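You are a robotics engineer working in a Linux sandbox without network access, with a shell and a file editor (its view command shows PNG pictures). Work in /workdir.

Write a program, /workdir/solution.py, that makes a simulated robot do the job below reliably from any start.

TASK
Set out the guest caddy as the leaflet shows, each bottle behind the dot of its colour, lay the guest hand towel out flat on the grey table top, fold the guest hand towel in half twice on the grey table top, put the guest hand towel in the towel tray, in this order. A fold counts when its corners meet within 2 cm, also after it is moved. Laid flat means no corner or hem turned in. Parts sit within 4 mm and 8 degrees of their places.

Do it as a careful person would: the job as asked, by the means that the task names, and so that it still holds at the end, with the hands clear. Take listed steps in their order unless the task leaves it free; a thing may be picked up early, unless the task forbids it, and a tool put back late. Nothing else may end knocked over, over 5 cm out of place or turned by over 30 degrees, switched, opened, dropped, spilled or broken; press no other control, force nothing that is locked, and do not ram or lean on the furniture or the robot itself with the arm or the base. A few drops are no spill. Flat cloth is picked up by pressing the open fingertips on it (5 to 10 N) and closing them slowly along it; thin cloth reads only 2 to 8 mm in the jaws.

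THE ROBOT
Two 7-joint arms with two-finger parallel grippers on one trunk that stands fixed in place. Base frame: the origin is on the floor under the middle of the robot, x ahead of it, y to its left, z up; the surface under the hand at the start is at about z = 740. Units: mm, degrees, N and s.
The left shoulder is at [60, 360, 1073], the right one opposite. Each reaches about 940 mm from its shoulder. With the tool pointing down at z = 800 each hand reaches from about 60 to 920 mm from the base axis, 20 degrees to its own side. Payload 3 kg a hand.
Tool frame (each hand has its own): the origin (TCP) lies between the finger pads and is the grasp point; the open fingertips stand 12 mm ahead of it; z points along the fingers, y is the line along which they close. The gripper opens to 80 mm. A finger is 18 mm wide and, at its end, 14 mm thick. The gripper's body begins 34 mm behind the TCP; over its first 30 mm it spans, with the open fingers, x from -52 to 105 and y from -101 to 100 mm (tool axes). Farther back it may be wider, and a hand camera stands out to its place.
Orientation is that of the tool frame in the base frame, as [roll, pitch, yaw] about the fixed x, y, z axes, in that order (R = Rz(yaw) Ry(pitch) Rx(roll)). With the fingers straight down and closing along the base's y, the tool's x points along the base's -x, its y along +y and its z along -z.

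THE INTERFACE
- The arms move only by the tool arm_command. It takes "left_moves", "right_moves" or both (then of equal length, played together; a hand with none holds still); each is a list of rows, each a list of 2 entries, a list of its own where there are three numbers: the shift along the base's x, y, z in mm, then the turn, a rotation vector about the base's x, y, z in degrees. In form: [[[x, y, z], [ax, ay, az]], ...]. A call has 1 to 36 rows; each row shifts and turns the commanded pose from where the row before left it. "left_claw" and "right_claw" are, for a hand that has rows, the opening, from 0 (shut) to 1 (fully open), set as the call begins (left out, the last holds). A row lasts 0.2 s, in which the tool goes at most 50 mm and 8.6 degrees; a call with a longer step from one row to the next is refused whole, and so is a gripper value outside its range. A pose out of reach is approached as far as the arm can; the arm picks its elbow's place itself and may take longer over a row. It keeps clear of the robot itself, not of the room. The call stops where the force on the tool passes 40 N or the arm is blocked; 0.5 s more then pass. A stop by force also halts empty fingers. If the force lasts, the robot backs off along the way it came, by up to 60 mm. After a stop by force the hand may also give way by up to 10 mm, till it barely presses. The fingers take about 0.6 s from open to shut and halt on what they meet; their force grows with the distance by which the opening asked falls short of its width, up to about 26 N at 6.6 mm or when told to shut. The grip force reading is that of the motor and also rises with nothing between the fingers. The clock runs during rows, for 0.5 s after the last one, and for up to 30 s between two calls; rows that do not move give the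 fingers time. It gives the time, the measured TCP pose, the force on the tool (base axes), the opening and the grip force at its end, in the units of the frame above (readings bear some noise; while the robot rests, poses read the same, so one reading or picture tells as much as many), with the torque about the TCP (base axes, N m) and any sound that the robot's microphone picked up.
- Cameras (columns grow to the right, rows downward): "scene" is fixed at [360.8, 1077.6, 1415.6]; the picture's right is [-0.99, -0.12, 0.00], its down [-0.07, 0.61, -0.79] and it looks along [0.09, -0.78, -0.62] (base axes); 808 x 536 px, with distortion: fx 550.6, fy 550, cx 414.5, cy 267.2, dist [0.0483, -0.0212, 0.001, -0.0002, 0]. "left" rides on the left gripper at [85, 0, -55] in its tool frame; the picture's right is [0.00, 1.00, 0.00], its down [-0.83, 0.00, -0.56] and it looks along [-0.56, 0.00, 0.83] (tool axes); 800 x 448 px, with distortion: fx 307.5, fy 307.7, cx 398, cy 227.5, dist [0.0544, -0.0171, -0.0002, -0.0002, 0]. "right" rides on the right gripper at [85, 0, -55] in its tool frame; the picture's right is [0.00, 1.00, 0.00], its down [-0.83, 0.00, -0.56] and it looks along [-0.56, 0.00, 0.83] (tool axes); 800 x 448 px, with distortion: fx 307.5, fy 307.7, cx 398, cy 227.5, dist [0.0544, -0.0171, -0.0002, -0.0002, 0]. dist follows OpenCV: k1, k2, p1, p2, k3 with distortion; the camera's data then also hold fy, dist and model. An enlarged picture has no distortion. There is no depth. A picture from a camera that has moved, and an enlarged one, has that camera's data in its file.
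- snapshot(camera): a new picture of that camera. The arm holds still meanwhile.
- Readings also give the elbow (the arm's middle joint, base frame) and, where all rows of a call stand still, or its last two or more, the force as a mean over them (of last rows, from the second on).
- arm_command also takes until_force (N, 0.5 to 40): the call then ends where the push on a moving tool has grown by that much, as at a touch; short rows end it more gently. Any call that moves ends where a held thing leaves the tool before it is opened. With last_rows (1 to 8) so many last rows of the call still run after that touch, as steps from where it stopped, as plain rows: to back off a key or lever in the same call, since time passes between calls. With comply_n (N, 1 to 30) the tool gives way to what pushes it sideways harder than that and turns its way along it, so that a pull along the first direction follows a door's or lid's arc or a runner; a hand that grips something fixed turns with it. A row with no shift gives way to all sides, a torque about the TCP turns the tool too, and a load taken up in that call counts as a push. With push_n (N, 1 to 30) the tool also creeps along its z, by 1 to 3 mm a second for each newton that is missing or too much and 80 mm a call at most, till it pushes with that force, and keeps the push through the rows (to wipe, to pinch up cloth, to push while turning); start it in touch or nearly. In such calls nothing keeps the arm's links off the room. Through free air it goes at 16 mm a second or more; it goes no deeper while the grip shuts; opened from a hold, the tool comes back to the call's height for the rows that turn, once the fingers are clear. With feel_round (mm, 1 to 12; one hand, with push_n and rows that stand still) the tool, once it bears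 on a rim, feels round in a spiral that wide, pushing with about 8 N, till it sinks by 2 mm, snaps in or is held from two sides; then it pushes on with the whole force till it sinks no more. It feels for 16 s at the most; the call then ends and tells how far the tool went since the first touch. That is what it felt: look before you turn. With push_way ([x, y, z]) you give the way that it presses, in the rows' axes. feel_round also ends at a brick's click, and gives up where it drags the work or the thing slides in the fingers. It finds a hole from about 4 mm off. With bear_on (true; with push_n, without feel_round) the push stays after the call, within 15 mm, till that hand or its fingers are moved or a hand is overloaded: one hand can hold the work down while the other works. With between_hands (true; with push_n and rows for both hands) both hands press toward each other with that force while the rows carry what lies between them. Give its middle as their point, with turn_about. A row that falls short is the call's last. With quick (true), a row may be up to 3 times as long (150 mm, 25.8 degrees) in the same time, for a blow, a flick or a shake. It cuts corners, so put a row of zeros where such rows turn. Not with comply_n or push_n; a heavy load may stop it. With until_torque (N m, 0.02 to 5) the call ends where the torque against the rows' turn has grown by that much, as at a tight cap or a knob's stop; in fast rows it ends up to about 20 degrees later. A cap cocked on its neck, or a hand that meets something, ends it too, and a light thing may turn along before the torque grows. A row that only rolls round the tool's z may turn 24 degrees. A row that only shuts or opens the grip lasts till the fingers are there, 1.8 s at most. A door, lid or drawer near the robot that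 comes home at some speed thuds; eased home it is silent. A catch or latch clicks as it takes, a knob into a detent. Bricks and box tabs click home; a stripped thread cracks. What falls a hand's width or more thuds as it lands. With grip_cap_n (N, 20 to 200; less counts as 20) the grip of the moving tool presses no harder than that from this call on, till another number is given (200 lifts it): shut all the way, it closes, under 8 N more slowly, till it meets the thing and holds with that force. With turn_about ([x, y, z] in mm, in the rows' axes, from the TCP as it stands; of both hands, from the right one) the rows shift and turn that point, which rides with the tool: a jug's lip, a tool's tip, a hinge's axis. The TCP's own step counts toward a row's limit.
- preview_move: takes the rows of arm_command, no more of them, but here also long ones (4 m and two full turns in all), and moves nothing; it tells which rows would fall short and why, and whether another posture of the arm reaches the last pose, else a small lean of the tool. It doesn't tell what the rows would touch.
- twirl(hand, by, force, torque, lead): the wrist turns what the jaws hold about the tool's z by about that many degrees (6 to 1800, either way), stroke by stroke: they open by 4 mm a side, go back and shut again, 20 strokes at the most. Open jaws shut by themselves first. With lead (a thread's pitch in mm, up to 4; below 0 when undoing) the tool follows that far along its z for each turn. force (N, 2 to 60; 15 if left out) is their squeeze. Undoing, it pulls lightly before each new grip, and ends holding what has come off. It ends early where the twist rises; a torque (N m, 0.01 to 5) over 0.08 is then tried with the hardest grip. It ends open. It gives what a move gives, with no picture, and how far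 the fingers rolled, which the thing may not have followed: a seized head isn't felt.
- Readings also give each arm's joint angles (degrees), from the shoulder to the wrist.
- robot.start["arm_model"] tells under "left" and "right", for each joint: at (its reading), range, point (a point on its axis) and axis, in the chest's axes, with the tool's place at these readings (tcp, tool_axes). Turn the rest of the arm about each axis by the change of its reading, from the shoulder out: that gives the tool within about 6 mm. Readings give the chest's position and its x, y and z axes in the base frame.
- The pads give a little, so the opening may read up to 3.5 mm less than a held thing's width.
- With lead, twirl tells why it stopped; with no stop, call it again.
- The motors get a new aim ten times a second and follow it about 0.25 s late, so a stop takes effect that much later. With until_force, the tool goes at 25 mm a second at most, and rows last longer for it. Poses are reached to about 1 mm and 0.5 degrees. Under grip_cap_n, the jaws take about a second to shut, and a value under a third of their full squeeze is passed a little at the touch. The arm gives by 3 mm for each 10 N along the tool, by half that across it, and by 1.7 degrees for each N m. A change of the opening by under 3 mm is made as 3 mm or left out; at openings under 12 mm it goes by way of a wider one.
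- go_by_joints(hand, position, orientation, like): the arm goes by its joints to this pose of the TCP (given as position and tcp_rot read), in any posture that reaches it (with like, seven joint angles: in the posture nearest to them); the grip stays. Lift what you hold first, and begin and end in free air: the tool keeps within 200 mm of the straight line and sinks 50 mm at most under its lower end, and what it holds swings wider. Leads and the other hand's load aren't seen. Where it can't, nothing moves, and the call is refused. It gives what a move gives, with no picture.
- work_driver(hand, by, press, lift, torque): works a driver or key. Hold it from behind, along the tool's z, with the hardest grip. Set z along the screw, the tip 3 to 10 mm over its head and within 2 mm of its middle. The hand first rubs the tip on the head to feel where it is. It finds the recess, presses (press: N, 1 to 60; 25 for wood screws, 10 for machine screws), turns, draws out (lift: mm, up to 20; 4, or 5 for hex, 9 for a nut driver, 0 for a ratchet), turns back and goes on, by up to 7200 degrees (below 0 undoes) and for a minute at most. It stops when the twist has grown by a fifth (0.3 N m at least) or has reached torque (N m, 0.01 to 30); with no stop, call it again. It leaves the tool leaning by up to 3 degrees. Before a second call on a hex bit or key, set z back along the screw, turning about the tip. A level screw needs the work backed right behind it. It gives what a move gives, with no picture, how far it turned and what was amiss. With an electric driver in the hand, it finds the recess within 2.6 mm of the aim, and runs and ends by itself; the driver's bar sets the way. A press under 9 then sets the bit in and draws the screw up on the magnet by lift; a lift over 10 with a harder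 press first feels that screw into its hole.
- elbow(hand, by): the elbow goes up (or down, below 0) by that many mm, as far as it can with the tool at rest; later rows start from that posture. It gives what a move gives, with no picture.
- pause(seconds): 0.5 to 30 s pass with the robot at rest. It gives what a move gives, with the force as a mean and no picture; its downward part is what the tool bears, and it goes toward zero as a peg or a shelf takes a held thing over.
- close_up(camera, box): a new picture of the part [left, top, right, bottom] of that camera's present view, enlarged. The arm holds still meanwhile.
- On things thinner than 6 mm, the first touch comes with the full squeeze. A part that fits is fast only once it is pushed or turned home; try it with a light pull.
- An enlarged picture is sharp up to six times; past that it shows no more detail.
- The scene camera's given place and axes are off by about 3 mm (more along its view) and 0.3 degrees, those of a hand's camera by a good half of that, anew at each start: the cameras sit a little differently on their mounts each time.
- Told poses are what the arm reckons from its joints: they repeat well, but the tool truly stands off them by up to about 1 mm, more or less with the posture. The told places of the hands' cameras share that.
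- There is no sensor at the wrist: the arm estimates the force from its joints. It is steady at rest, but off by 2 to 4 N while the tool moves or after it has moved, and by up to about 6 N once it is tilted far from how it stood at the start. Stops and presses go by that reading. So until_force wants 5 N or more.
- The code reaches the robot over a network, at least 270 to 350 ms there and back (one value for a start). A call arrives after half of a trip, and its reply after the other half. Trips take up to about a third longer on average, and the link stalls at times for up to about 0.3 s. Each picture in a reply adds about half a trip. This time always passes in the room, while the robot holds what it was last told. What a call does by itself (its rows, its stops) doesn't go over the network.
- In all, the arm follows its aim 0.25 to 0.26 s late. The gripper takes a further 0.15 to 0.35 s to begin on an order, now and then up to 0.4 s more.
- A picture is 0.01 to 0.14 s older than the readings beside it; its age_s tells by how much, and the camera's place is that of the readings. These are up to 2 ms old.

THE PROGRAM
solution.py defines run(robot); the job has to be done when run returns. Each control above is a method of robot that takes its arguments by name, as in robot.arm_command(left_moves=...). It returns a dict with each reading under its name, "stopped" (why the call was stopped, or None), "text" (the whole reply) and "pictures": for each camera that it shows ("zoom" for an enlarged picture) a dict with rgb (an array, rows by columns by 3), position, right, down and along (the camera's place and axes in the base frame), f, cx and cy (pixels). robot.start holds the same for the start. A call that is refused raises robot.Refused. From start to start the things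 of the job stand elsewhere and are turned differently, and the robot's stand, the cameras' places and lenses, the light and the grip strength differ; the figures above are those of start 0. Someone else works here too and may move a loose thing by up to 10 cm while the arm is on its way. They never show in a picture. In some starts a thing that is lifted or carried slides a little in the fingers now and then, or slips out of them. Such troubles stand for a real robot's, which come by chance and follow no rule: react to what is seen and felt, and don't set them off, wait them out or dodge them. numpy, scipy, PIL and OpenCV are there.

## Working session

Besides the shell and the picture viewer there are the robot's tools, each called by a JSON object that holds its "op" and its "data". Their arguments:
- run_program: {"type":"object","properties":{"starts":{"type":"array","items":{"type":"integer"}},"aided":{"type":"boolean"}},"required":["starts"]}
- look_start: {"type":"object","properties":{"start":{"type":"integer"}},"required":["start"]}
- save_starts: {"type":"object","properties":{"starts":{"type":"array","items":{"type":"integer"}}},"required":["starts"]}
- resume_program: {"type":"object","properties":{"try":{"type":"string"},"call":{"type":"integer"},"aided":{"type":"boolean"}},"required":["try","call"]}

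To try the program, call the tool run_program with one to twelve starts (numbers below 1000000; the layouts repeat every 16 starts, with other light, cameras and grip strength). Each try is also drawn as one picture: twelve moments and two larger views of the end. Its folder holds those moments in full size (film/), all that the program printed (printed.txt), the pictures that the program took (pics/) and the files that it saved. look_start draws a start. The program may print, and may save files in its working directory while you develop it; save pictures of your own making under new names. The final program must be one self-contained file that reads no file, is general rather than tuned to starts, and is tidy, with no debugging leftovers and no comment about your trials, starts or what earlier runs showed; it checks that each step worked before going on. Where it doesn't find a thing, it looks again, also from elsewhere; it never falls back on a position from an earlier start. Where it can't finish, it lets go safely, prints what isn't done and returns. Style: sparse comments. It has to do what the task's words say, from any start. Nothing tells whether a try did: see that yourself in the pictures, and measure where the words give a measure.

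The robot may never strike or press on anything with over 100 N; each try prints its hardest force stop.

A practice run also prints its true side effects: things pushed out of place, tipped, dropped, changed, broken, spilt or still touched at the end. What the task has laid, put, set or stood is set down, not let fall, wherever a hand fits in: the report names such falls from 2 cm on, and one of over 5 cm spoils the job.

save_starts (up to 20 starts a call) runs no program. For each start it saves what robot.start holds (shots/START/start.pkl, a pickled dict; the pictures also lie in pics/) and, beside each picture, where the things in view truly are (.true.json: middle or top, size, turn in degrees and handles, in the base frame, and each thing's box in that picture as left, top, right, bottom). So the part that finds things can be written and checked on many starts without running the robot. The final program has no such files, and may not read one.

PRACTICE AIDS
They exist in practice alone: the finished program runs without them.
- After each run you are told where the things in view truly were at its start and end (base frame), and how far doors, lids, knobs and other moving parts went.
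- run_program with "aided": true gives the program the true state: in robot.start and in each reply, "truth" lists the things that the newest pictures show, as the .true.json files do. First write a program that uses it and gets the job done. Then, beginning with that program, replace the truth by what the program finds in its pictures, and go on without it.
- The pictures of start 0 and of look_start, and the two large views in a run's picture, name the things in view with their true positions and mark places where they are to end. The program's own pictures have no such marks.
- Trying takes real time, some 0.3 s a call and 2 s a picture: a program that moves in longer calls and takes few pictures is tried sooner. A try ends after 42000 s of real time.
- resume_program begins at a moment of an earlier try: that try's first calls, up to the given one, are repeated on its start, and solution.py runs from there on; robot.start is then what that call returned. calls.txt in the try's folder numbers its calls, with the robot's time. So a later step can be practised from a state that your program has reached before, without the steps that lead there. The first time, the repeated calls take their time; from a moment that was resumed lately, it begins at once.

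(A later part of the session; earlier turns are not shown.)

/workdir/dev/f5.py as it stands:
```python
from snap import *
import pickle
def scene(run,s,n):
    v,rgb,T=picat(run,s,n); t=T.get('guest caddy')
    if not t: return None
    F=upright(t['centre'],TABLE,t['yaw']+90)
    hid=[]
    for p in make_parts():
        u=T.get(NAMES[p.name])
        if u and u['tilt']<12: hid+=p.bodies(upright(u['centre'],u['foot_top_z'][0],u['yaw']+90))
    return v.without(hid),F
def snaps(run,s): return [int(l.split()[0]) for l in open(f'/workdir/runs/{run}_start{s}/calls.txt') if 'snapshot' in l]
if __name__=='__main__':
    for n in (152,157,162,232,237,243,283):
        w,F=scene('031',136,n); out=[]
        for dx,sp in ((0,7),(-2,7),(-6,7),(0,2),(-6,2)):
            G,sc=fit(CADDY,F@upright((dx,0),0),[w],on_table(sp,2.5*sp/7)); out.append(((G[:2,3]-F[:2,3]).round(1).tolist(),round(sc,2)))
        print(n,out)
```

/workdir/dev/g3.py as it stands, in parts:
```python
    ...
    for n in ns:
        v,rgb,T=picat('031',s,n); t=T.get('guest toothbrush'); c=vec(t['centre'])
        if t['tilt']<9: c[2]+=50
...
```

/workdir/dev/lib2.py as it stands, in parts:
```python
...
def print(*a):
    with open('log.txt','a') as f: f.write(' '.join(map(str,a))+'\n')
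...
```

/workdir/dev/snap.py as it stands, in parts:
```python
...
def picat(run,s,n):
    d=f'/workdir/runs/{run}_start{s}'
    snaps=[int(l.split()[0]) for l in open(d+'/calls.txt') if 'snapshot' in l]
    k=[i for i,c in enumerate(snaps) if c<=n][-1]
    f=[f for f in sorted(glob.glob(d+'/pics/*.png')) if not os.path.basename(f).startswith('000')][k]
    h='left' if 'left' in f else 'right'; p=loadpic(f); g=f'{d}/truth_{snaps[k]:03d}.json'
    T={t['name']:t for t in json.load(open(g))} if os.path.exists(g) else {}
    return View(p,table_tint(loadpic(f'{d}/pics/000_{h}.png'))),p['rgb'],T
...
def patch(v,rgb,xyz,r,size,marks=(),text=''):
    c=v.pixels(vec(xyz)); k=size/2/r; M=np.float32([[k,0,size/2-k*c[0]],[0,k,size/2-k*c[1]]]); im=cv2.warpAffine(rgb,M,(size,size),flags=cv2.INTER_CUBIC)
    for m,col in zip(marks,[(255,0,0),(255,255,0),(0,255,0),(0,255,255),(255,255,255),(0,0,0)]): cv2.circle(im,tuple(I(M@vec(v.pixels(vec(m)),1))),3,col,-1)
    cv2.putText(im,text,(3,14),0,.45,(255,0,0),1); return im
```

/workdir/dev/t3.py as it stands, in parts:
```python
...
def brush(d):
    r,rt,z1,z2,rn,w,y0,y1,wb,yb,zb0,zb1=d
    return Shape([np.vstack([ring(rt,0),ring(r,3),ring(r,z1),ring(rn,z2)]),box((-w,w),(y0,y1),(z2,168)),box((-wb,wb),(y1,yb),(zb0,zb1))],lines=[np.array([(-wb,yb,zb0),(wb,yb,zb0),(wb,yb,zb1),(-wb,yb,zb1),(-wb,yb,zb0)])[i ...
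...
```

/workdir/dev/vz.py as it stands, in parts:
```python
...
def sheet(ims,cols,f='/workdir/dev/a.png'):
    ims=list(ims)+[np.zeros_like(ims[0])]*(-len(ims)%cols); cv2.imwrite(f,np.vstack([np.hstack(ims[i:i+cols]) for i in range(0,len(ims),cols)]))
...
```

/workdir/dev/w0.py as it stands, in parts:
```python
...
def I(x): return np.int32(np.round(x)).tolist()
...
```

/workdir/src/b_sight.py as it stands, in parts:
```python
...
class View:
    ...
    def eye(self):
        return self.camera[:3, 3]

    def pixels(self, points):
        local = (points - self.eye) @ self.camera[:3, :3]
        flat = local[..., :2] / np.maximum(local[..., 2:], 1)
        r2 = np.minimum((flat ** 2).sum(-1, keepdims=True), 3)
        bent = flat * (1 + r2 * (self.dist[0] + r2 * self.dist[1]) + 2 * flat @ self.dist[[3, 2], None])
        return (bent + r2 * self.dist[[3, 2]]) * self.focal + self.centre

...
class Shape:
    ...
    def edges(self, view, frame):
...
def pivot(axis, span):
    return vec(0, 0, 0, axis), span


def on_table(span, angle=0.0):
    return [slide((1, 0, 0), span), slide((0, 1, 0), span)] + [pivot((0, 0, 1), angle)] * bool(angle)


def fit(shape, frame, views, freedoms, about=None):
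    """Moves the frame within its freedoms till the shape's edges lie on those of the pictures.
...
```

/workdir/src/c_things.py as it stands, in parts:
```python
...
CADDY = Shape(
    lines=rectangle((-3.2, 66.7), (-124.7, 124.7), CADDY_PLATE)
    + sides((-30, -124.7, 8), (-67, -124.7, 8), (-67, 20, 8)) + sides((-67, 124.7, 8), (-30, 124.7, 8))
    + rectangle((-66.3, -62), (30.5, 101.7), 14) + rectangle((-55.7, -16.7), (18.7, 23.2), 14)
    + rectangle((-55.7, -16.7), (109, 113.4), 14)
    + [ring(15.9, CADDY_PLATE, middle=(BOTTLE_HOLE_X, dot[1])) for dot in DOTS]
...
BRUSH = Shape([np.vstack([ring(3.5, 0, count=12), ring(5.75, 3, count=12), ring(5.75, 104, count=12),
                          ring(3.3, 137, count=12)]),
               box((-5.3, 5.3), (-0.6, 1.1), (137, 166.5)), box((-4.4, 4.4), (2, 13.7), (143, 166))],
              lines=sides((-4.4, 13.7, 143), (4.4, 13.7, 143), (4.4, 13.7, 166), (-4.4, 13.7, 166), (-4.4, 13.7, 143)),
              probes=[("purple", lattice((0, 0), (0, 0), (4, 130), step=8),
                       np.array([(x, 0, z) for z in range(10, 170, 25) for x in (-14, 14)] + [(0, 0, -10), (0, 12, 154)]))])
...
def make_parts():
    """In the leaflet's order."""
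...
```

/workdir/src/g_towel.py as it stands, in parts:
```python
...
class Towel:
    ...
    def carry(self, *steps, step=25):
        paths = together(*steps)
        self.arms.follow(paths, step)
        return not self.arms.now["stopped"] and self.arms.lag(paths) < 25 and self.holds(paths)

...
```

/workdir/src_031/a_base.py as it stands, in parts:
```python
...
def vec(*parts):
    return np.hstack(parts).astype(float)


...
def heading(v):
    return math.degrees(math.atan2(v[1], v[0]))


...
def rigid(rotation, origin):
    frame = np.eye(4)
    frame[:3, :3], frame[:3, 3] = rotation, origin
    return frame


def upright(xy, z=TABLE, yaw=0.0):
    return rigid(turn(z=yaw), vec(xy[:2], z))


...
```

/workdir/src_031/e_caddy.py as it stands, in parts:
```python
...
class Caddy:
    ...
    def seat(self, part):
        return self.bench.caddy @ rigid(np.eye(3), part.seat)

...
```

View /workdir/dev/a.png

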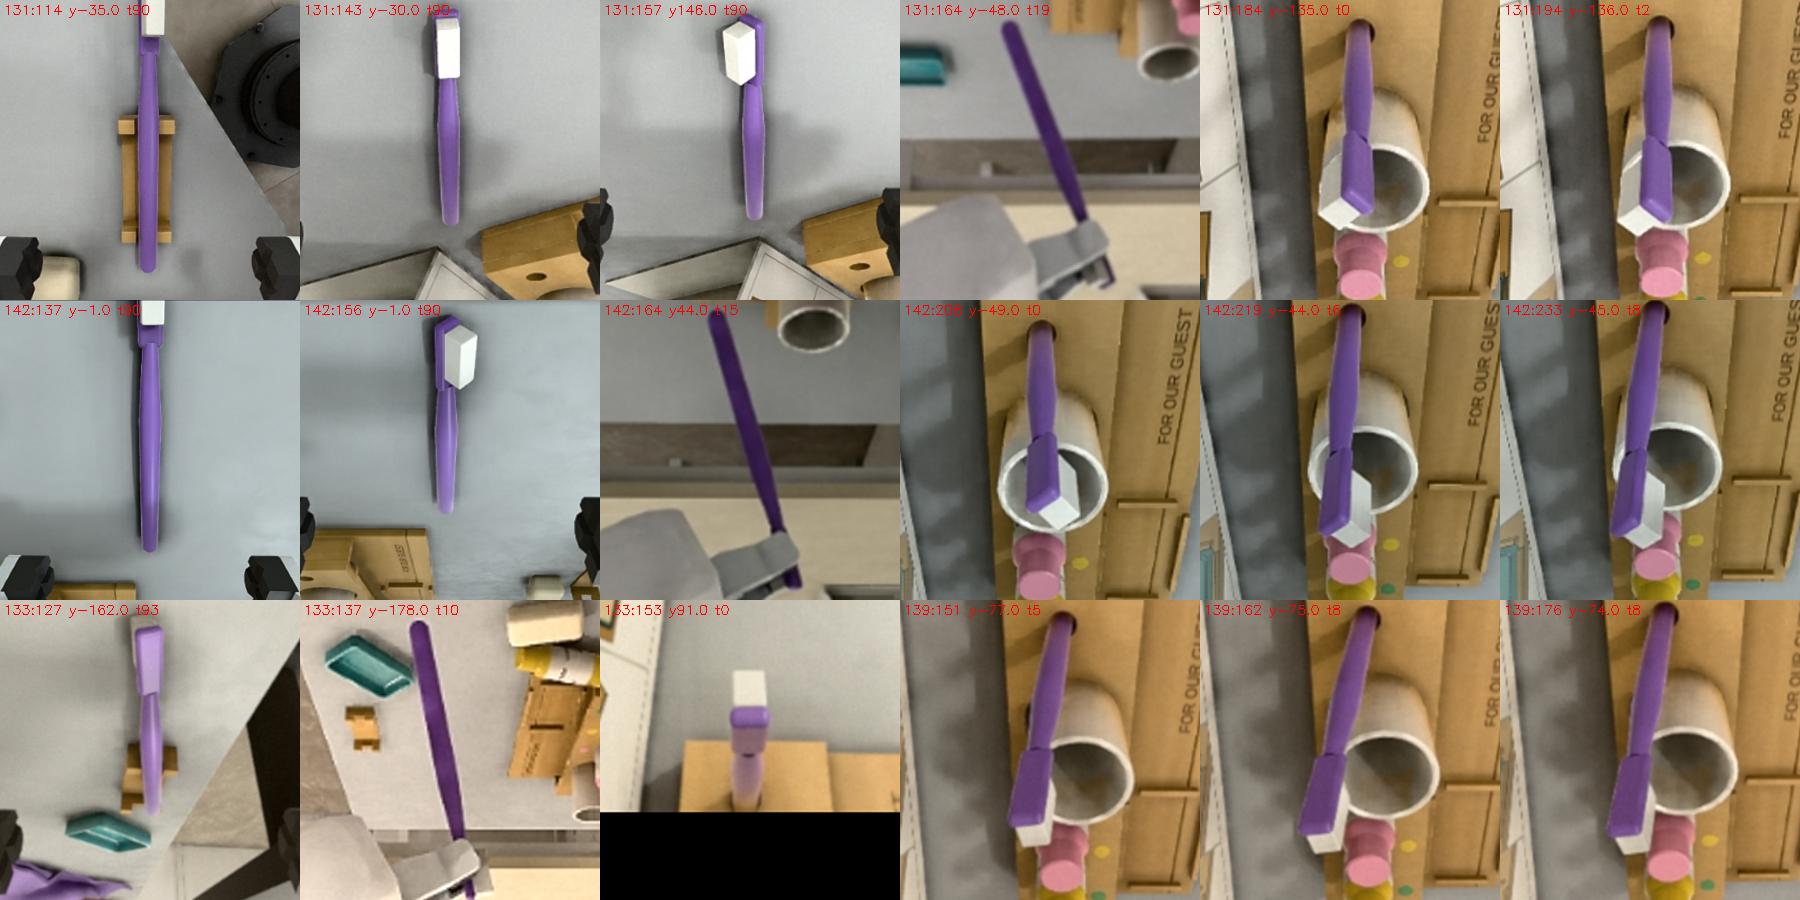

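```bash
cd /workdir/dev; cat > g4.py <<'E'
from f5 import *
import time
parts=make_parts(); brush=parts[4]
def see(view,seat):
    about=carry(seat,(0,0,13)); lean=[pivot(a,7) for a in np.eye(3)[:2]]
    f,s0=fit(BRUSH,seat,[view],lean,about)
    R=[]
    for yaw in range(0,360,40):
        g=f@upright((0,0),0,yaw); g,s=fit(BRUSH,g,[view],[pivot(a,3) for a in np.eye(3)[:2]]+[pivot(g[:3,2],20)],about); R.append((s,yaw,g))
    return f,s0,sorted(R,key=lambda r:-r[0])
ims=[]
for s,ns in ((131,(184,194)),(142,(208,219,233,251)),(133,(153,)),(139,(148,162,176,190)),(138,(138,)),(136,(140,)),(143,(236,))):
    for n in ns:
        v,rgb,T=picat('031',s,n); t=T.get('guest toothbrush'); w,F=scene('031',s,n); G,sc=fit(CADDY,F,[w],on_table(7,2.5)); seat=G@rigid(np.eye(3),brush.seat)
        t0=time.time(); f,s0,R=see(v,seat); g=R[0][2]
        print(s,n,'true',t['yaw']+90,t['tilt'],I(carry(np.linalg.inv(F),t['centre'])[:2]-(36.6,-102)),'old',round(s0,2),np.degrees(f[:2,2]).round(1).tolist(),'new',[(round(r[0],2),I(heading(r[2][:,0]))) for r in R[:4]],np.degrees(g[:2,2]).round(1).tolist(),I(carry(g,(0,4,84))[:2]-seat[:2,3]),(G-F)[:2,3].round(1).tolist(),round(time.time()-t0,1))
        im=rgb.copy(); im=patch(v,rgb,vec(t['centre'])+(0,0,40),100,450); c=v.pixels(vec(t['centre'])+(0,0,40))
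        for p in BRUSH.edges(v,g)[1]: cv2.circle(im,tuple(I(225+(p-c)*2.25)),1,(255,0,0),-1)
        ims.append(im)
sheet(ims[:12],4)
E
python g4.py
```

```text
131 184 true -45.0 0 [3, 3] old 0.41 [0.3, -1.2] new [(0.59, -35), (0.5, -161), (0.45, 5), (0.42, 39)] [0.1, -0.8] [2, 2] [0.3, -1.0] 0.3
131 194 true -46.0 2 [3, 4] old 0.42 [0.1, -0.6] new [(0.62, -36), (0.52, 4), (0.51, 177), (0.51, -161)] [0.1, 0.7] [2, 4] [0.5, -1.1] 0.3
142 208 true 41.0 0 [-2, 3] old 0.42 [0.2, -5.0] new [(0.6, 32), (0.54, -45), (0.52, -151), (0.51, -38)] [0.2, -0.7] [-2, 2] [0.9, -1.4] 0.4
142 219 true 46.0 6 [1, 9] old 0.58 [2.1, 0.9] new [(0.66, 35), (0.59, 0), (0.56, -170), (0.51, -40)] [2.2, 4.9] [0, 9] [0.6, -1.2] 0.3
142 233 true 45.0 8 [3, 11] old 0.45 [3.7, 1.7] new [(0.7, 31), (0.53, -44), (0.52, -3), (0.48, 177)] [3.7, 5.6] [2, 10] [0.8, -0.5] 0.3
142 251 true 75.0 7 [-4, 8] old 0.41 [-0.7, 0.3] new [(0.54, -97), (0.53, -98), (0.51, -130), (0.49, -55)] [-0.9, 0.4] [3, 0] [0.5, -1.1] 0.3
133 153 true 181.0 0 [0, -4] old 0.39 [-0.5, -4.5] new [(0.44, -3), (0.42, -178), (0.41, -178), (0.3, -32)] [-0.7, -4.5] [-1, -2] [2.3, -4.7] 0.3
139 148 true 13.0 5 [5, 8] old 0.39 [3.9, -0.1] new [(0.63, 12), (0.53, 168), (0.49, -6), (0.45, 130)] [4.1, 3.2] [4, 8] [1.3, 1.2] 0.3
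139 162 true 15.0 8 [7, 10] old 0.4 [4.9, 2.2] new [(0.63, 11), (0.56, 165), (0.47, -20), (0.46, 129)] [5.9, 5.5] [7, 11] [1.4, 1.1] 0.3
139 176 true 16.0 8 [5, 11] old 0.45 [4.3, 3.0] new [(0.61, 13), (0.52, 130), (0.49, 168), (0.48, -4)] [4.4, 6.2] [5, 12] [0.7, 1.4] 0.3
139 190 true 12.0 7 [0, 11] old 0.54 [0.9, 2.9] new [(0.54, 179), (0.54, 3), (0.53, -169), (0.47, 39)] [1.1, 6.3] [1, 4] [0.9, 1.0] 0.3
138 138 true 3.0 0 [-1, 3] old 0.49 [-0.5, -0.6] new [(0.48, -164), (0.47, 1), (0.46, -34), (0.39, 178)] [-0.5, 0.6] [0, -3] [2.1, 0.4] 0.4
136 140 true 5.0 1 [-2, 4] old 0.4 [-0.9, -3.3] new [(0.53, 4), (0.51, -98), (0.47, -43), (0.47, -145)] [-0.6, 0.2] [-1, 4] [-2.6, -0.5] 0.4
143 236 true 5.0 1 [1, 4] old 0.51 [0.5, 0.8] new [(0.55, 6), (0.42, -177), (0.41, -152), (0.38, 96)] [0.6, 0.8] [0, 5] [0.8, -0.2] 0.4
```

View /workdir/dev/a.png

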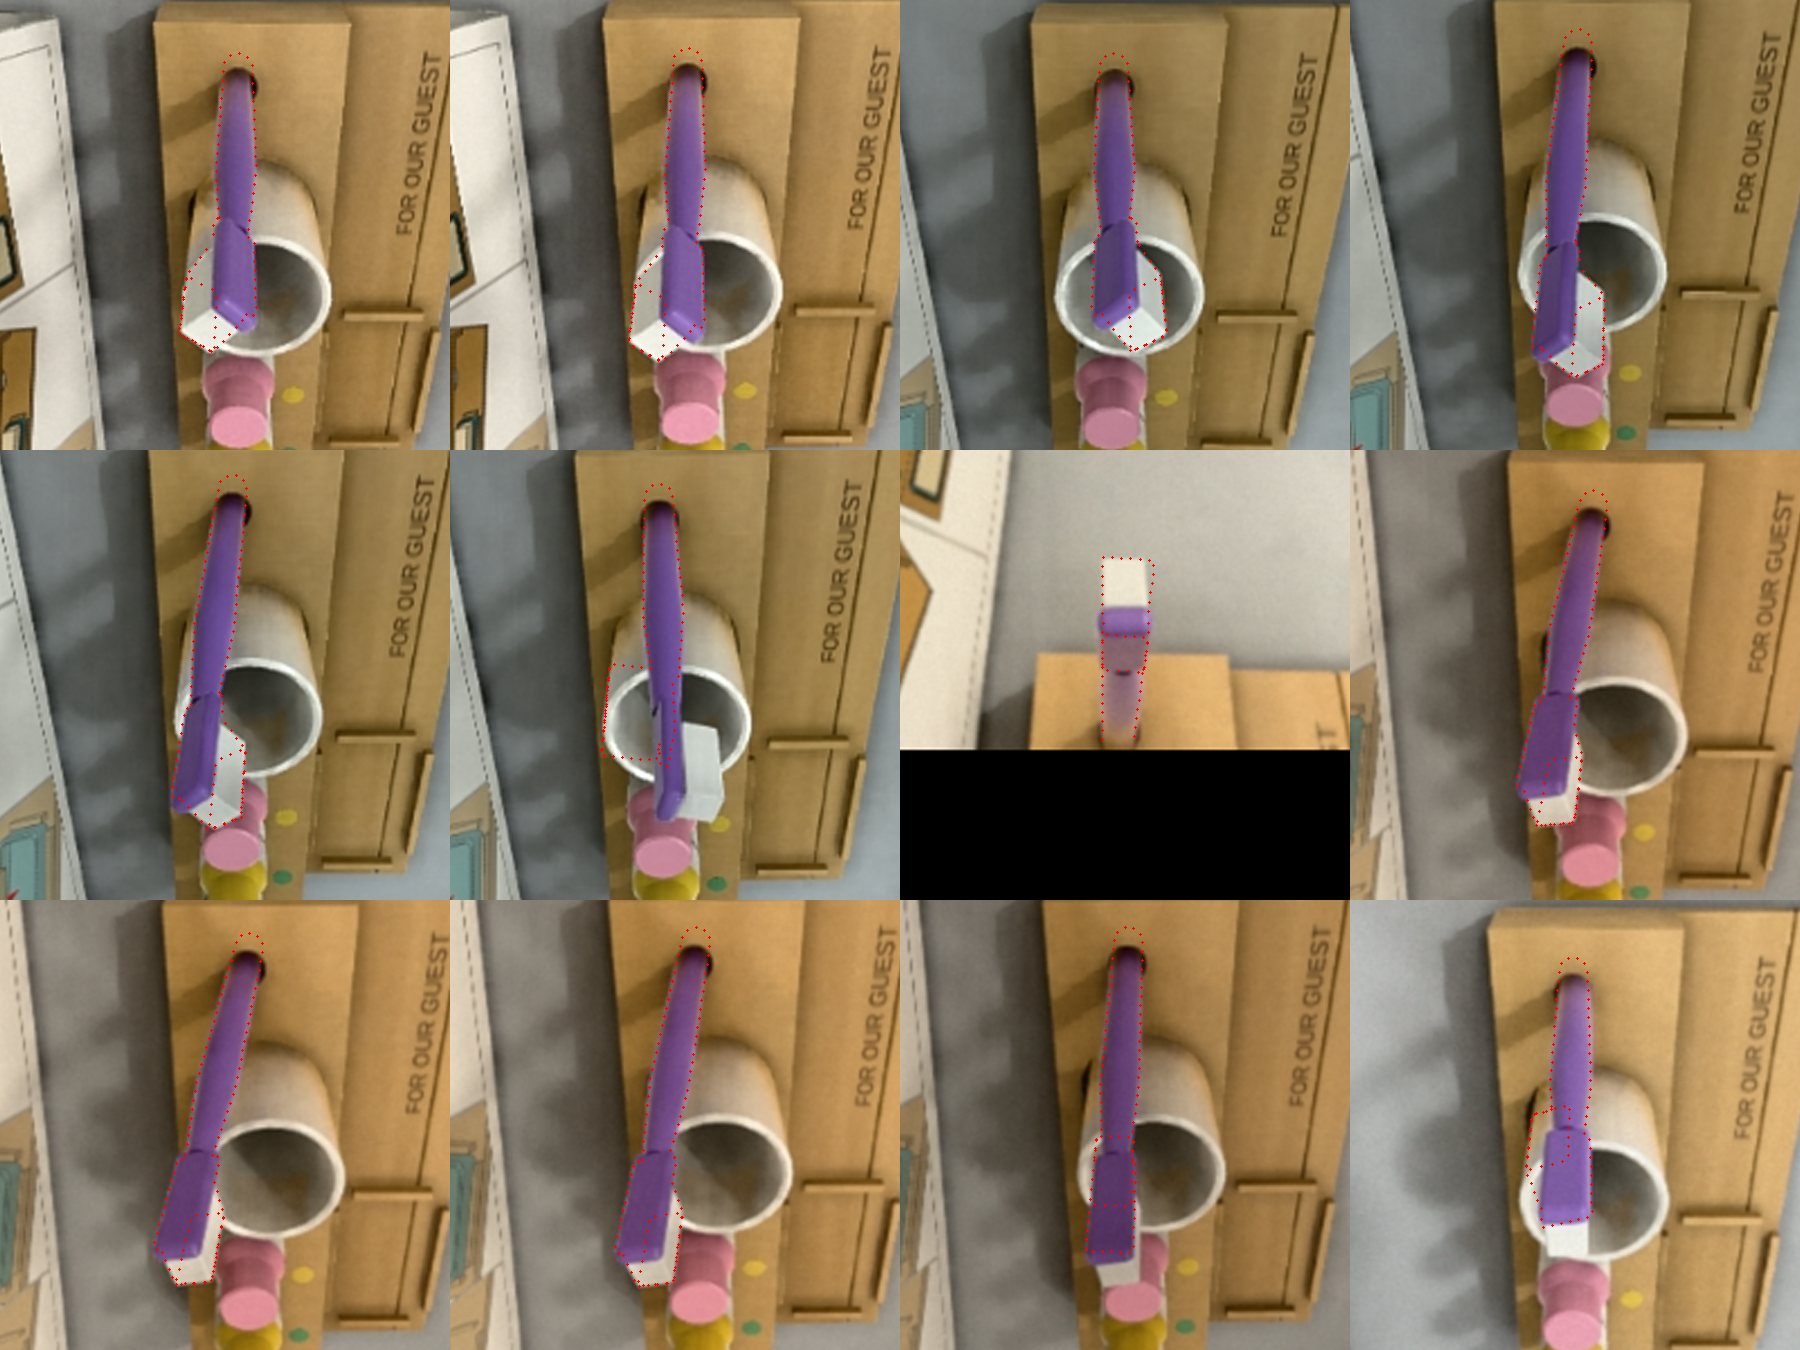

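```bash
cd /workdir; wc -l src/*.py; cat src/h_main.py; cat src/e_caddy.py
```

```text
   305 src/a_base.py
   315 src/b_sight.py
   172 src/c_things.py
   146 src/d_bench.py
   403 src/e_caddy.py
   128 src/f_outline.py
   709 src/g_towel.py
    28 src/h_main.py
  2206 total


# ---------------------------------------------------------------- the job

def do_job(bench, undone):
    caddy = Caddy(bench)
    view = bench.get_bearings()
    caddy.read_dots(view)
    towel = Towel(bench)
    undone["caddy"] = caddy.set_out(view)
    for _ in range(2):
        if undone["caddy"]:
            towel.draw_aside()
            undone["caddy"] = caddy.set_out()
    undone["towel"] = [] if towel.put_away() else ["its corners meeting within 2 cm"]
    if caddy.look_over():
        undone["caddy"] = caddy.set_out()


def run(robot):
    bench = Bench(robot)
    undone = {"caddy": [part.name for part in bench.parts], "towel": ["folding it and putting it in the tray"]}
    try:
        do_job(bench, undone)
    except Exception as reason:
        print("Stopped:", reason)
    bench.clear_hands()
    print("\n".join(f"Not done, {job}: {', '.join(what)}" for job, what in undone.items() if what) or "Done.")
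# ---------------------------------------------------------------- the caddy

Plan = namedtuple("Plan", "cost hand pick place start goal")
HOVER, CARRY = 70.0, 125.0
NUDGES = [(0, 0), (0, 0), (0, 1), (0, -1), (1, 0.4), (-1, -0.4), (1, -0.8), (-1, 0.8)]
OUTLOOKS = [(-100, 0), (-60, -190), (-60, 190), (-220, 0), (-60, 450)]


class Caddy:
    def __init__(self, bench):
        self.bench, self.arms, self.eyes, self.parts = bench, bench.arms, bench.eyes, bench.parts
        self.brush, self.dish, self.soap = self.parts[4:]

    def read_dots(self, view):
        hues = view.hue[view.index(view.pixels(carry(self.bench.caddy, DOTS)))]
        order = min(itertools.permutations(range(3)),
                    key=lambda order: sum(abs(wrap(hues[i] - COLOURS[c][0])) for i, c in zip(order, BOTTLE_COLOURS)))
        for part, i in zip(self.parts, order):
            part.seat = vec(BOTTLE_HOLE_X, DOTS[i][1], CADDY_FLOOR)

    def seat(self, part):
        return self.bench.caddy @ rigid(np.eye(3), part.seat)

    # ---- seeing

    def taller(self, part):
        top = part.block(part.frame).top
        return [body for p in self.parts if p.frame is not None and p.block(p.frame).top > top + 12 for body in p.bodies()]

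    def refit(self, part, view, close=False):
        view = view.without(self.taller(part))
        frame, score = fit(part.shape, part.frame, [view], part.freedoms(part.frame, 8), part.middle())
        if close and part.strayed and score < 0.5:
            frame, score = fit(part.shape, frame, [view], part.leeway(frame), part.middle())
        good = score > 0.38 and (part.shape.matches(view, frame) > 0.5 or close and score > 0.45)
        part.frame, part.strayed = frame if good else None, part.strayed or not good
        return good

    def likely_spots(self):
        middle = self.bench.caddy[:2, 3]
        spots = lattice(((self.bench.edge or 150) - 30, middle[0] + 130), (middle[1] - 350, middle[1] + 620), step=4)
        if self.bench.leaflet is None:
            return spots
        local = carry(np.linalg.inv(self.bench.leaflet), at_height(spots, TABLE))
        return spots[(local[:, 0] < 0) | (np.abs(local[:, 1]) > 260)]

    def detect(self, part, view):
        """Finds a part that is still as it was laid ready."""
        z, rotations = part.rests[0]
        found = search(part.shape, [view], self.likely_spots(), z, rotations, part.freedoms(rotations[0], 8)[:3])
        part.frame = next((frame for score, colour, frame in found if score > 0.45 and colour > 0.6), None)

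    def recover(self, part, views):
        """Finds a part that may have fallen onto anything; that takes two views."""
        spots, best = self.likely_spots(), (0.47, None)
        colours = [probes[0][0] for probes in (part.shape.probes, part.shape.fallen)]
        shown = np.any([views[0].shows(colour, at_height(spots, TABLE + 30)) for colour in colours], 0)
        spots = spots[cKDTree(spots[shown]).query(spots, distance_upper_bound=part.height + 30)[0] < math.inf]
        for (z, rotations), lift in itertools.product(part.rests, (0, 10, 30)):
            for *_, frame in search(part.shape, views, spots, z + lift, rotations, on_table(6, 5), 0.6, 2):
                for roll in (0, -110, 110) if part is self.brush else (0,):
                    rolled = frame @ upright((0, 0), 0, roll)
                    middle = carry(rolled, (0, 0, part.height / 2))
                    rolled, score = fit(part.shape, rolled, views, part.leeway(rolled), middle)
                    if score > best[0] and min(part.shape.matches(view, rolled) for view in views) > 0.35:
                        best = score, rolled
        part.frame = best[1]
        if part.frame is not None:
            part.frame[2, 3] += max(0, TABLE - carry(part.frame, part.outline())[:, 2].min())

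    def note_rest(self):
        frame = self.brush.frame
        if frame is not None and not stands(frame) and abs(frame[2, 3] - 757) < 3 and frame[2, 1] > 0.8:
            self.bench.rest = [Block(carry(frame, (0, 0, z)), TABLE + top, (half, 16), heading(frame[:, 2]))
                               for z, top, half in ((60, 6, 40), (27, 18, 7), (93, 18, 7))]

    def survey(self, wanted, view=None):
        """Brings the places of the loose parts up to date; looks from more places for the wanted one."""
        views = []
        for shift in OUTLOOKS:
            views.append(view or self.bench.look_at(self.bench.caddy[:2, 3] + shift))
            view, loose = None, [part for part in self.parts if not part.home]
            if len(views) == 1:
                self.bench.spot_caddy(views[0])
                self.bench.spot_cloth(views[0])
                for part in loose:
                    if part.frame is not None:
                        self.refit(part, views[0])
            for part in [part for part in loose if part.frame is None]:
                if not part.strayed:
                    self.detect(part, views[-1])
                for earlier in views[:-1]:
                    if part.frame is None and (part is wanted or part.strayed and len(views) == 2):
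                        self.recover(part, [earlier, views[-1]])
            if wanted.frame is not None and (len(views) > 1 or all(part.frame is not None for part in loose)):
                break
        self.note_rest()

    def is_home(self, part, view):
        seat = self.seat(part) @ upright((0, 0), -2 * (part is self.soap))
        frame, score = fit(part.shape, seat, [view], part.freedoms(seat, 4) + [slide((0, 0, 1), 2)])
        error = frame[:3, 3] - seat[:3, 3]
        part.home = score > 0.3 and norm(error[:2]) < 4 and abs(error[2]) < 5
        part.frame = seat if part.home else None
        return part.home

    def see_brush_in_hole(self, view, yaw):
        """It may lean there."""
        frame = self.seat(self.brush) @ upright((0, 0), 0, yaw)
        frame, score = fit(BRUSH, frame, [view], [pivot(axis, 7) for axis in np.eye(3)[:2]], carry(frame, (0, 0, 13)))
        return frame if score > 0.28 else None

    def still_home(self, part, view):
        if part is self.brush:
            return self.see_brush_in_hole(view, 0.0) is not None
        frame, score = fit(part.shape, part.frame, [view.without(self.taller(part))], part.freedoms(part.frame, 4))
        return score > 0.2 and part.shape.matches(view, frame) > 0.25 and norm((frame - part.frame)[:2, 3]) < 7

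    def look_over(self):
        """Notes the parts that no view shows in their places any more."""
        doubted = [part for part in self.parts if part.home and not (part is self.dish and self.soap.home)]
        for shift in OUTLOOKS[:4]:
            if doubted:
                view = self.bench.look_at(self.bench.caddy[:2, 3] + shift, 400)
                self.bench.spot_caddy(view)
                doubted = [part for part in doubted if not self.still_home(part, view)]
        for part in doubted:
            part.frame, part.home, part.strayed = None, False, True
        return doubted

    # ---- planning

    def holds(self, hand, part, frame, grip, gap, blocks):
        """(cost, pose, frame) for each way to hold the part there with this grip."""
        found = []
        for angle in part.turns:
            turned = frame @ upright((0, 0), 0, angle)
            pose = pose_of(hand, turned @ grip)
            cost = strain(hand, pose) + strain(hand, moved(pose, z=HOVER)) + 0.05 * norm(pose[4:])
            if cost < math.inf and norm(pose[4:]) < 88:
                cost += crowding(pose, gap, blocks, [part.block(frame)])
                found.append((cost, pose, turned))
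        return [hold for hold in found if hold[0] < math.inf]

    def options(self, part, start, goals, blocks):
        found = []
        for hand, (extra, grip) in itertools.product(HANDS, part.grips):
            picks = self.holds(hand, part, start, grip, part.spread, blocks)
            if not picks:
                continue
            places = [hold for goal in goals for hold in self.holds(hand, part, goal, grip, part.width + 9, blocks)]
            yaw = self.arms.pose(hand)[3]
            plans = [Plan(extra + first + second + 0.03 * abs(pick[3] - place[3]) + 0.02 * abs(pick[3] - yaw)
                          + 30 * (hand == "left"), hand, pick, place, start, goal)
                     for first, pick, _ in picks for second, place, goal in places]
            found += sorted(plans, key=lambda plan: plan.cost)[:3]
        return sorted(found, key=lambda plan: plan.cost)

    def checked(self, plans):
        for plan in plans[:10]:
            hand, hover = plan.hand, moved(plan.pick, z=HOVER)
            self.bench.park(OTHER[hand])
            path = self.arms.route(hand, self.arms.pose(hand), hover, self.bench.headroom()) + [plan.pick]
            path += self.arms.route(hand, plan.pick, plan.place, max(plan.pick[2], plan.place[2]) + HOVER)
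            if self.arms.can_follow({hand: path}):
                return plan
        return None

    def free_frames(self, part, blocks):
        """Frames on the open table from which the part can be put into the caddy."""
        middle, edge = self.bench.caddy[:2, 3], self.bench.edge or 390
        spots = lattice((edge + 80, middle[0] + 60), (middle[1] - 260, middle[1] + 360), step=30)
        room = np.min([block.beside(spots) for block in blocks], 0)
        ease = np.minimum(room, 75) - 0.3 * np.abs(norm(spots - SHOULDER["right"][:2], axis=1) - 520).clip(130)
        frames, chosen = [], []
        for spot in spots[np.argsort(-ease)]:
            if len(chosen) < 6 and all(norm(spot - other) > 55 for other in chosen):
                chosen.append(spot)
                if part is self.brush:
                    frames += [self.squared(part, rigid(lying(a), vec(spot - 84 * way(a), TABLE + 5.7)), part.frame)
                               for a in range(0, 360, 30)]
                else:
                    frames += [upright(spot, TABLE, a) for a in range(0, 180, 180 if part.round else 45)]
        rated = []
        for frame in frames:
            points = carry(frame, part.outline())
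            clear = min(points[:, 0].min() - edge - 40, *(block.distance(points) for block in blocks))
            plans = self.options(part, frame, self.seats(part), blocks) if clear > 10 else []
            rated += [(plans[0].cost - min(clear, 25), frame)] if plans else []
        return [frame for _, frame in sorted(rated, key=lambda r: r[0])[:8]]

    def squared(self, part, frame, like):
        """The jaws roll a lying brush onto its back or its side, whichever is nearer."""
        if part is not self.brush or stands(frame):
            return frame
        roll, wanted = (math.degrees(math.atan2(f[2, 0], f[2, 1])) for f in (frame, like))
        return frame @ upright((0, 0), 0, 90 * np.clip(round(wanted / 90), -1, 1) - roll)

    def seats(self, part):
        on_its_side = part is self.brush and abs(part.frame[2, 0]) > 0.7
        return [self.seat(part) @ upright((0, 0), 0, yaw) for yaw in range(0, 360, 90 if on_its_side else 360)]

    def obstacles(self, part):
        return self.bench.blocks(part) + [Heap(self.bench.cloth, TABLE + 20, 9)]

    def plan(self, part):
        """A plan, and whether it ends in the caddy or on a better spot of the table."""
        start, blocks = self.squared(part, part.frame, part.frame), self.obstacles(part)
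        plan = self.checked(self.options(part, start, self.seats(part), blocks))
        if plan:
            return plan, True
        return self.checked(self.options(part, start, self.free_frames(part, blocks), blocks)), False

    def carrying_height(self, part, hand, goal, held):
        """As low as leaves room under the part and round the hand all the way."""
        start, blocks = self.arms.pose(hand), self.obstacles(part)
        for height in max(start[2], goal[2] + part.rim + 22) + np.arange(0, CARRY, 20):
            path = [pose for pose in self.arms.route(hand, moved(start, z=height - start[2]), goal, height)
                    if pose[2] >= height]
            path = np.vstack([np.linspace(a, b, 10) for a, b in zip([moved(start, z=height - start[2])] + path, path)])
            points = np.vstack([carry(frame_of(pose) @ held, part.outline()) for pose in path]) - (0, 0, 14)
            if (min(block.distance(points) for block in blocks) > 6
                    and all(crowding(pose, part.width, blocks) < 10 for pose in path)):
                break
        return height

    # ---- handling

    def grasp(self, part, hand, pose):
        arms = self.arms
        arms.move(hand, moved(pose, z=45), moved(pose, z=45), moved(pose, z=45), gap=part.spread)
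        arms.move(hand, pose, step=8, until_force=10)
        if arms.pose(hand)[2] < pose[2] + 3:
            arms.settle(hand, pose)
            arms.hold([hand], gap=0, grip_cap_n=20)
            if self.holding(part, hand):
                return True
        self.let_go(hand)
        return False

    def pick(self, part, plan):
        self.arms.travel(plan.hand, moved(plan.pick, z=HOVER), self.bench.headroom(), gap=80)
        if not self.refit(part, self.eyes.look(plan.hand), close=True):
            return False
        shift = self.squared(part, part.frame, plan.start) @ np.linalg.inv(plan.start)
        part.frame, part.strayed = None, True
        return self.grasp(part, plan.hand, pose_of(plan.hand, shift @ frame_of(plan.pick)))

    def holding(self, part, hand):
        return 0.5 * part.width < self.arms.gap(hand) < part.width + 7

    def let_go(self, hand):
        self.arms.hold([hand], gap=max(self.arms.gap(hand), 0) + 9)
        pose = self.arms.pose(hand)
        if norm(pose[4:]) > 45:
            pose[:3] -= 32 * axes(pose)[:, 2]
        self.arms.move(hand, pose, moved(pose, z=85 - 0.5 * norm(pose[4:])), step=25)
        self.arms.hold([hand], gap=80)

    def gauge(self, part, hand, held, view):
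        """The part's frame in the tool's, as this picture shows it; None if it doesn't."""
        tool = self.arms.frame(hand)
        x, y, z = tool[:3, :3].T
        best = 0.22, None
        for slip, swing in ((0, 4), (0, 20), (12, 12), (22, 12))[:2 + 2 * (part.height > 50)]:
            freedoms = [slide(x, 4), slide(z, 7 if slip else 4), pivot(y, swing), slide(y, 1.5)]
            freedoms += [pivot(x, min(swing + 2, 8))] * (part in (self.dish, self.soap))
            frame, score = fit(part.shape, upright((0, 0), -slip) @ tool @ held, [view], freedoms, tool[:3, 3])
            if score > best[0] + 0.08:
                best = score, np.linalg.inv(tool) @ frame
            if score > 0.55:
                break
        return best[1]

    def gauge_brush(self, hand, held):
        """The held brush is seen end-on by its own hand's camera, so the other one looks at it."""
        arms, other = self.arms, OTHER[hand]
        shown = vec(540, 170 * SIDE[hand], 1040, -180 * SIDE[hand], 60, 0)
        if not arms.travel(hand, shown, 1020, step=40) and not self.holding(self.brush, hand):
            return None
        middle = carry(arms.frame(hand) @ held, (0, 0, 90))
        arms.travel(other, looking(middle, 370, 90 * SIDE[hand], 64), 1080)
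        seen = self.gauge(self.brush, hand, held, self.eyes.look(other))
        self.bench.park(other)
        if seen is None:
            return None
        slip = carry(held @ np.linalg.inv(seen), np.zeros(3))
        return rigid(seen[:3, :3], seen[:3, 3] + seen[:3, :3] @ held[:3, :3].T @ slip * (norm(slip) < 4.5))

    def aim(self, part, hand, held):
        """Looks at the held part and the caddy under it; gives the part's frame in the tool's."""
        view = self.eyes.look(hand)
        if part is not self.brush:
            held = self.gauge(part, hand, held, view)
        if held is not None:
            tool = self.arms.frame(hand)
            hidden = part.bodies(tool @ held)
            if part is self.brush:
                frame, score = fit(CADDY, self.bench.caddy, [view.without(hidden + self.bench.bodies())],
                                   [slide(vec(unit(tool[:2, 1]), 0), 4)])
                self.bench.caddy = frame if score > 0.3 else self.bench.caddy
            else:
                self.bench.spot_caddy(view, hidden)
        return held

    def lower(self, hand, pose, force=6):
        """Gives the height above the pose at which the hand came to a stop."""
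        self.arms.move(hand, moved(pose, z=-2), step=4, until_force=force)
        return self.arms.pose(hand)[2] - pose[2]

    def stir(self, hand, pose, rim):
        """Sinks in small circles, so that the part finds the way in by itself."""
        self.arms.move(hand, *[moved(pose, 1.7 * way(60 * k), rim + 2 - k / 5) for k in range(30)], until_force=9)

    def insert(self, part, plan, held):
        arms, hand = self.arms, plan.hand
        place = np.linalg.inv(self.bench.caddy) @ plan.goal
        if part is self.brush and not stands(plan.start):
            held = self.gauge_brush(hand, held)
        for attempt, nudge in enumerate([(0, 0)] * 2 + NUDGES):
            if held is not None and 0 < attempt < 4 and self.holding(part, hand):
                held = self.aim(part, hand, held)
            if held is None or not self.holding(part, hand):
                return False
            pose = pose_of(hand, self.bench.caddy @ place @ np.linalg.inv(held))
            pose = moved(pose, vec(nudge) * (1.0 if part is self.dish else 2.8))
            above = moved(pose, z=part.rim + (25, 14, 7)[min(attempt, 2)])
            if norm((arms.pose(hand) - pose)[:2]) > 15:
                height = self.carrying_height(part, hand, pose, held)
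                if not arms.travel(hand, moved(pose, z=height - pose[2]), height, step=30) or attempt:
                    continue
            if attempt == 0:
                continue
            arms.move(hand, moved(above, z=max(arms.pose(hand)[2] - above[2], 0)), above, above, step=30)
            arms.settle(hand, above)
            if attempt > 1:
                if part is self.dish:
                    self.stir(hand, pose, part.rim)
                short = self.lower(hand, pose)
                if 3 < short < part.rim - 6 or short > part.rim + 4:
                    short = self.lower(hand, pose, 9)
                if short < (6 if part is self.soap else 3.5):
                    return True
                arms.move(hand, above)
        return False

    def set_down(self, part, hand, pose, held):
        self.arms.travel(hand, moved(pose, z=35), self.carrying_height(part, hand, moved(pose, z=20), held), step=30)
        self.lower(hand, pose, 8)

    def right_brush(self, yaw=0.0):
        """Looks at the brush in its hole from above, and sets it upright by its head where it needs that."""
        arms, brush = self.arms, self.brush
        brush.frame, brush.home = self.seat(brush), False
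        for tries_left in range(4, -1, -1):
            plan = self.checked(self.options(brush, self.seat(brush), [self.seat(brush)], self.obstacles(brush)))
            if not plan:
                break
            arms.travel(plan.hand, moved(plan.pick, z=HOVER), self.bench.headroom(), gap=80)
            view = self.eyes.look(plan.hand)
            self.bench.spot_caddy(view)
            brush.frame, seat = self.see_brush_in_hole(view, yaw), self.seat(brush)
            if brush.frame is None:
                break
            brush.home = norm((brush.middle() - seat[:3, 3])[:2]) < 3 and abs(yaw) < 20 or not tries_left
            if brush.home:
                break
            plan = self.checked(self.options(brush, brush.frame, [seat], self.obstacles(brush)))
            if plan and arms.travel(plan.hand, moved(plan.pick, z=HOVER)) and self.grasp(brush, plan.hand, plan.pick):
                arms.move(plan.hand, moved(plan.pick, z=2), moved(plan.place, z=2), step=5)
                arms.settle(plan.hand, plan.place)
                self.let_go(plan.hand)
                yaw = 0.0

    def put_in(self, part):
        plan, direct = self.plan(part)
        if not plan or not self.pick(part, plan):
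            return plan is not None
        arms, hand, caddy = self.arms, plan.hand, self.bench.caddy
        taken, held = arms.pose(hand), np.linalg.inv(frame_of(plan.place)) @ plan.goal
        arms.move(hand, moved(taken, z=25), step=12)
        done = direct and self.insert(part, plan, held)
        if not done and self.holding(part, hand):
            self.set_down(part, hand, taken if direct else plan.place, held)
        self.let_go(hand)
        if done and part is self.brush:
            self.right_brush(heading((np.linalg.inv(caddy) @ plan.goal)[:, 0]))
        elif done:
            view = self.eyes.look(hand)
            self.bench.spot_caddy(view, part.bodies(self.seat(part)))
            self.is_home(part, view)
        return True

    def set_out(self, view=None):
        for part in self.parts:
            for _ in range(8):
                if part.home or part is self.soap and not self.dish.home:
                    break
                self.survey(part, view)
                view = None
                if part.frame is None or not self.put_in(part):
                    break
        return [part.name for part in self.parts if not part.home]
```

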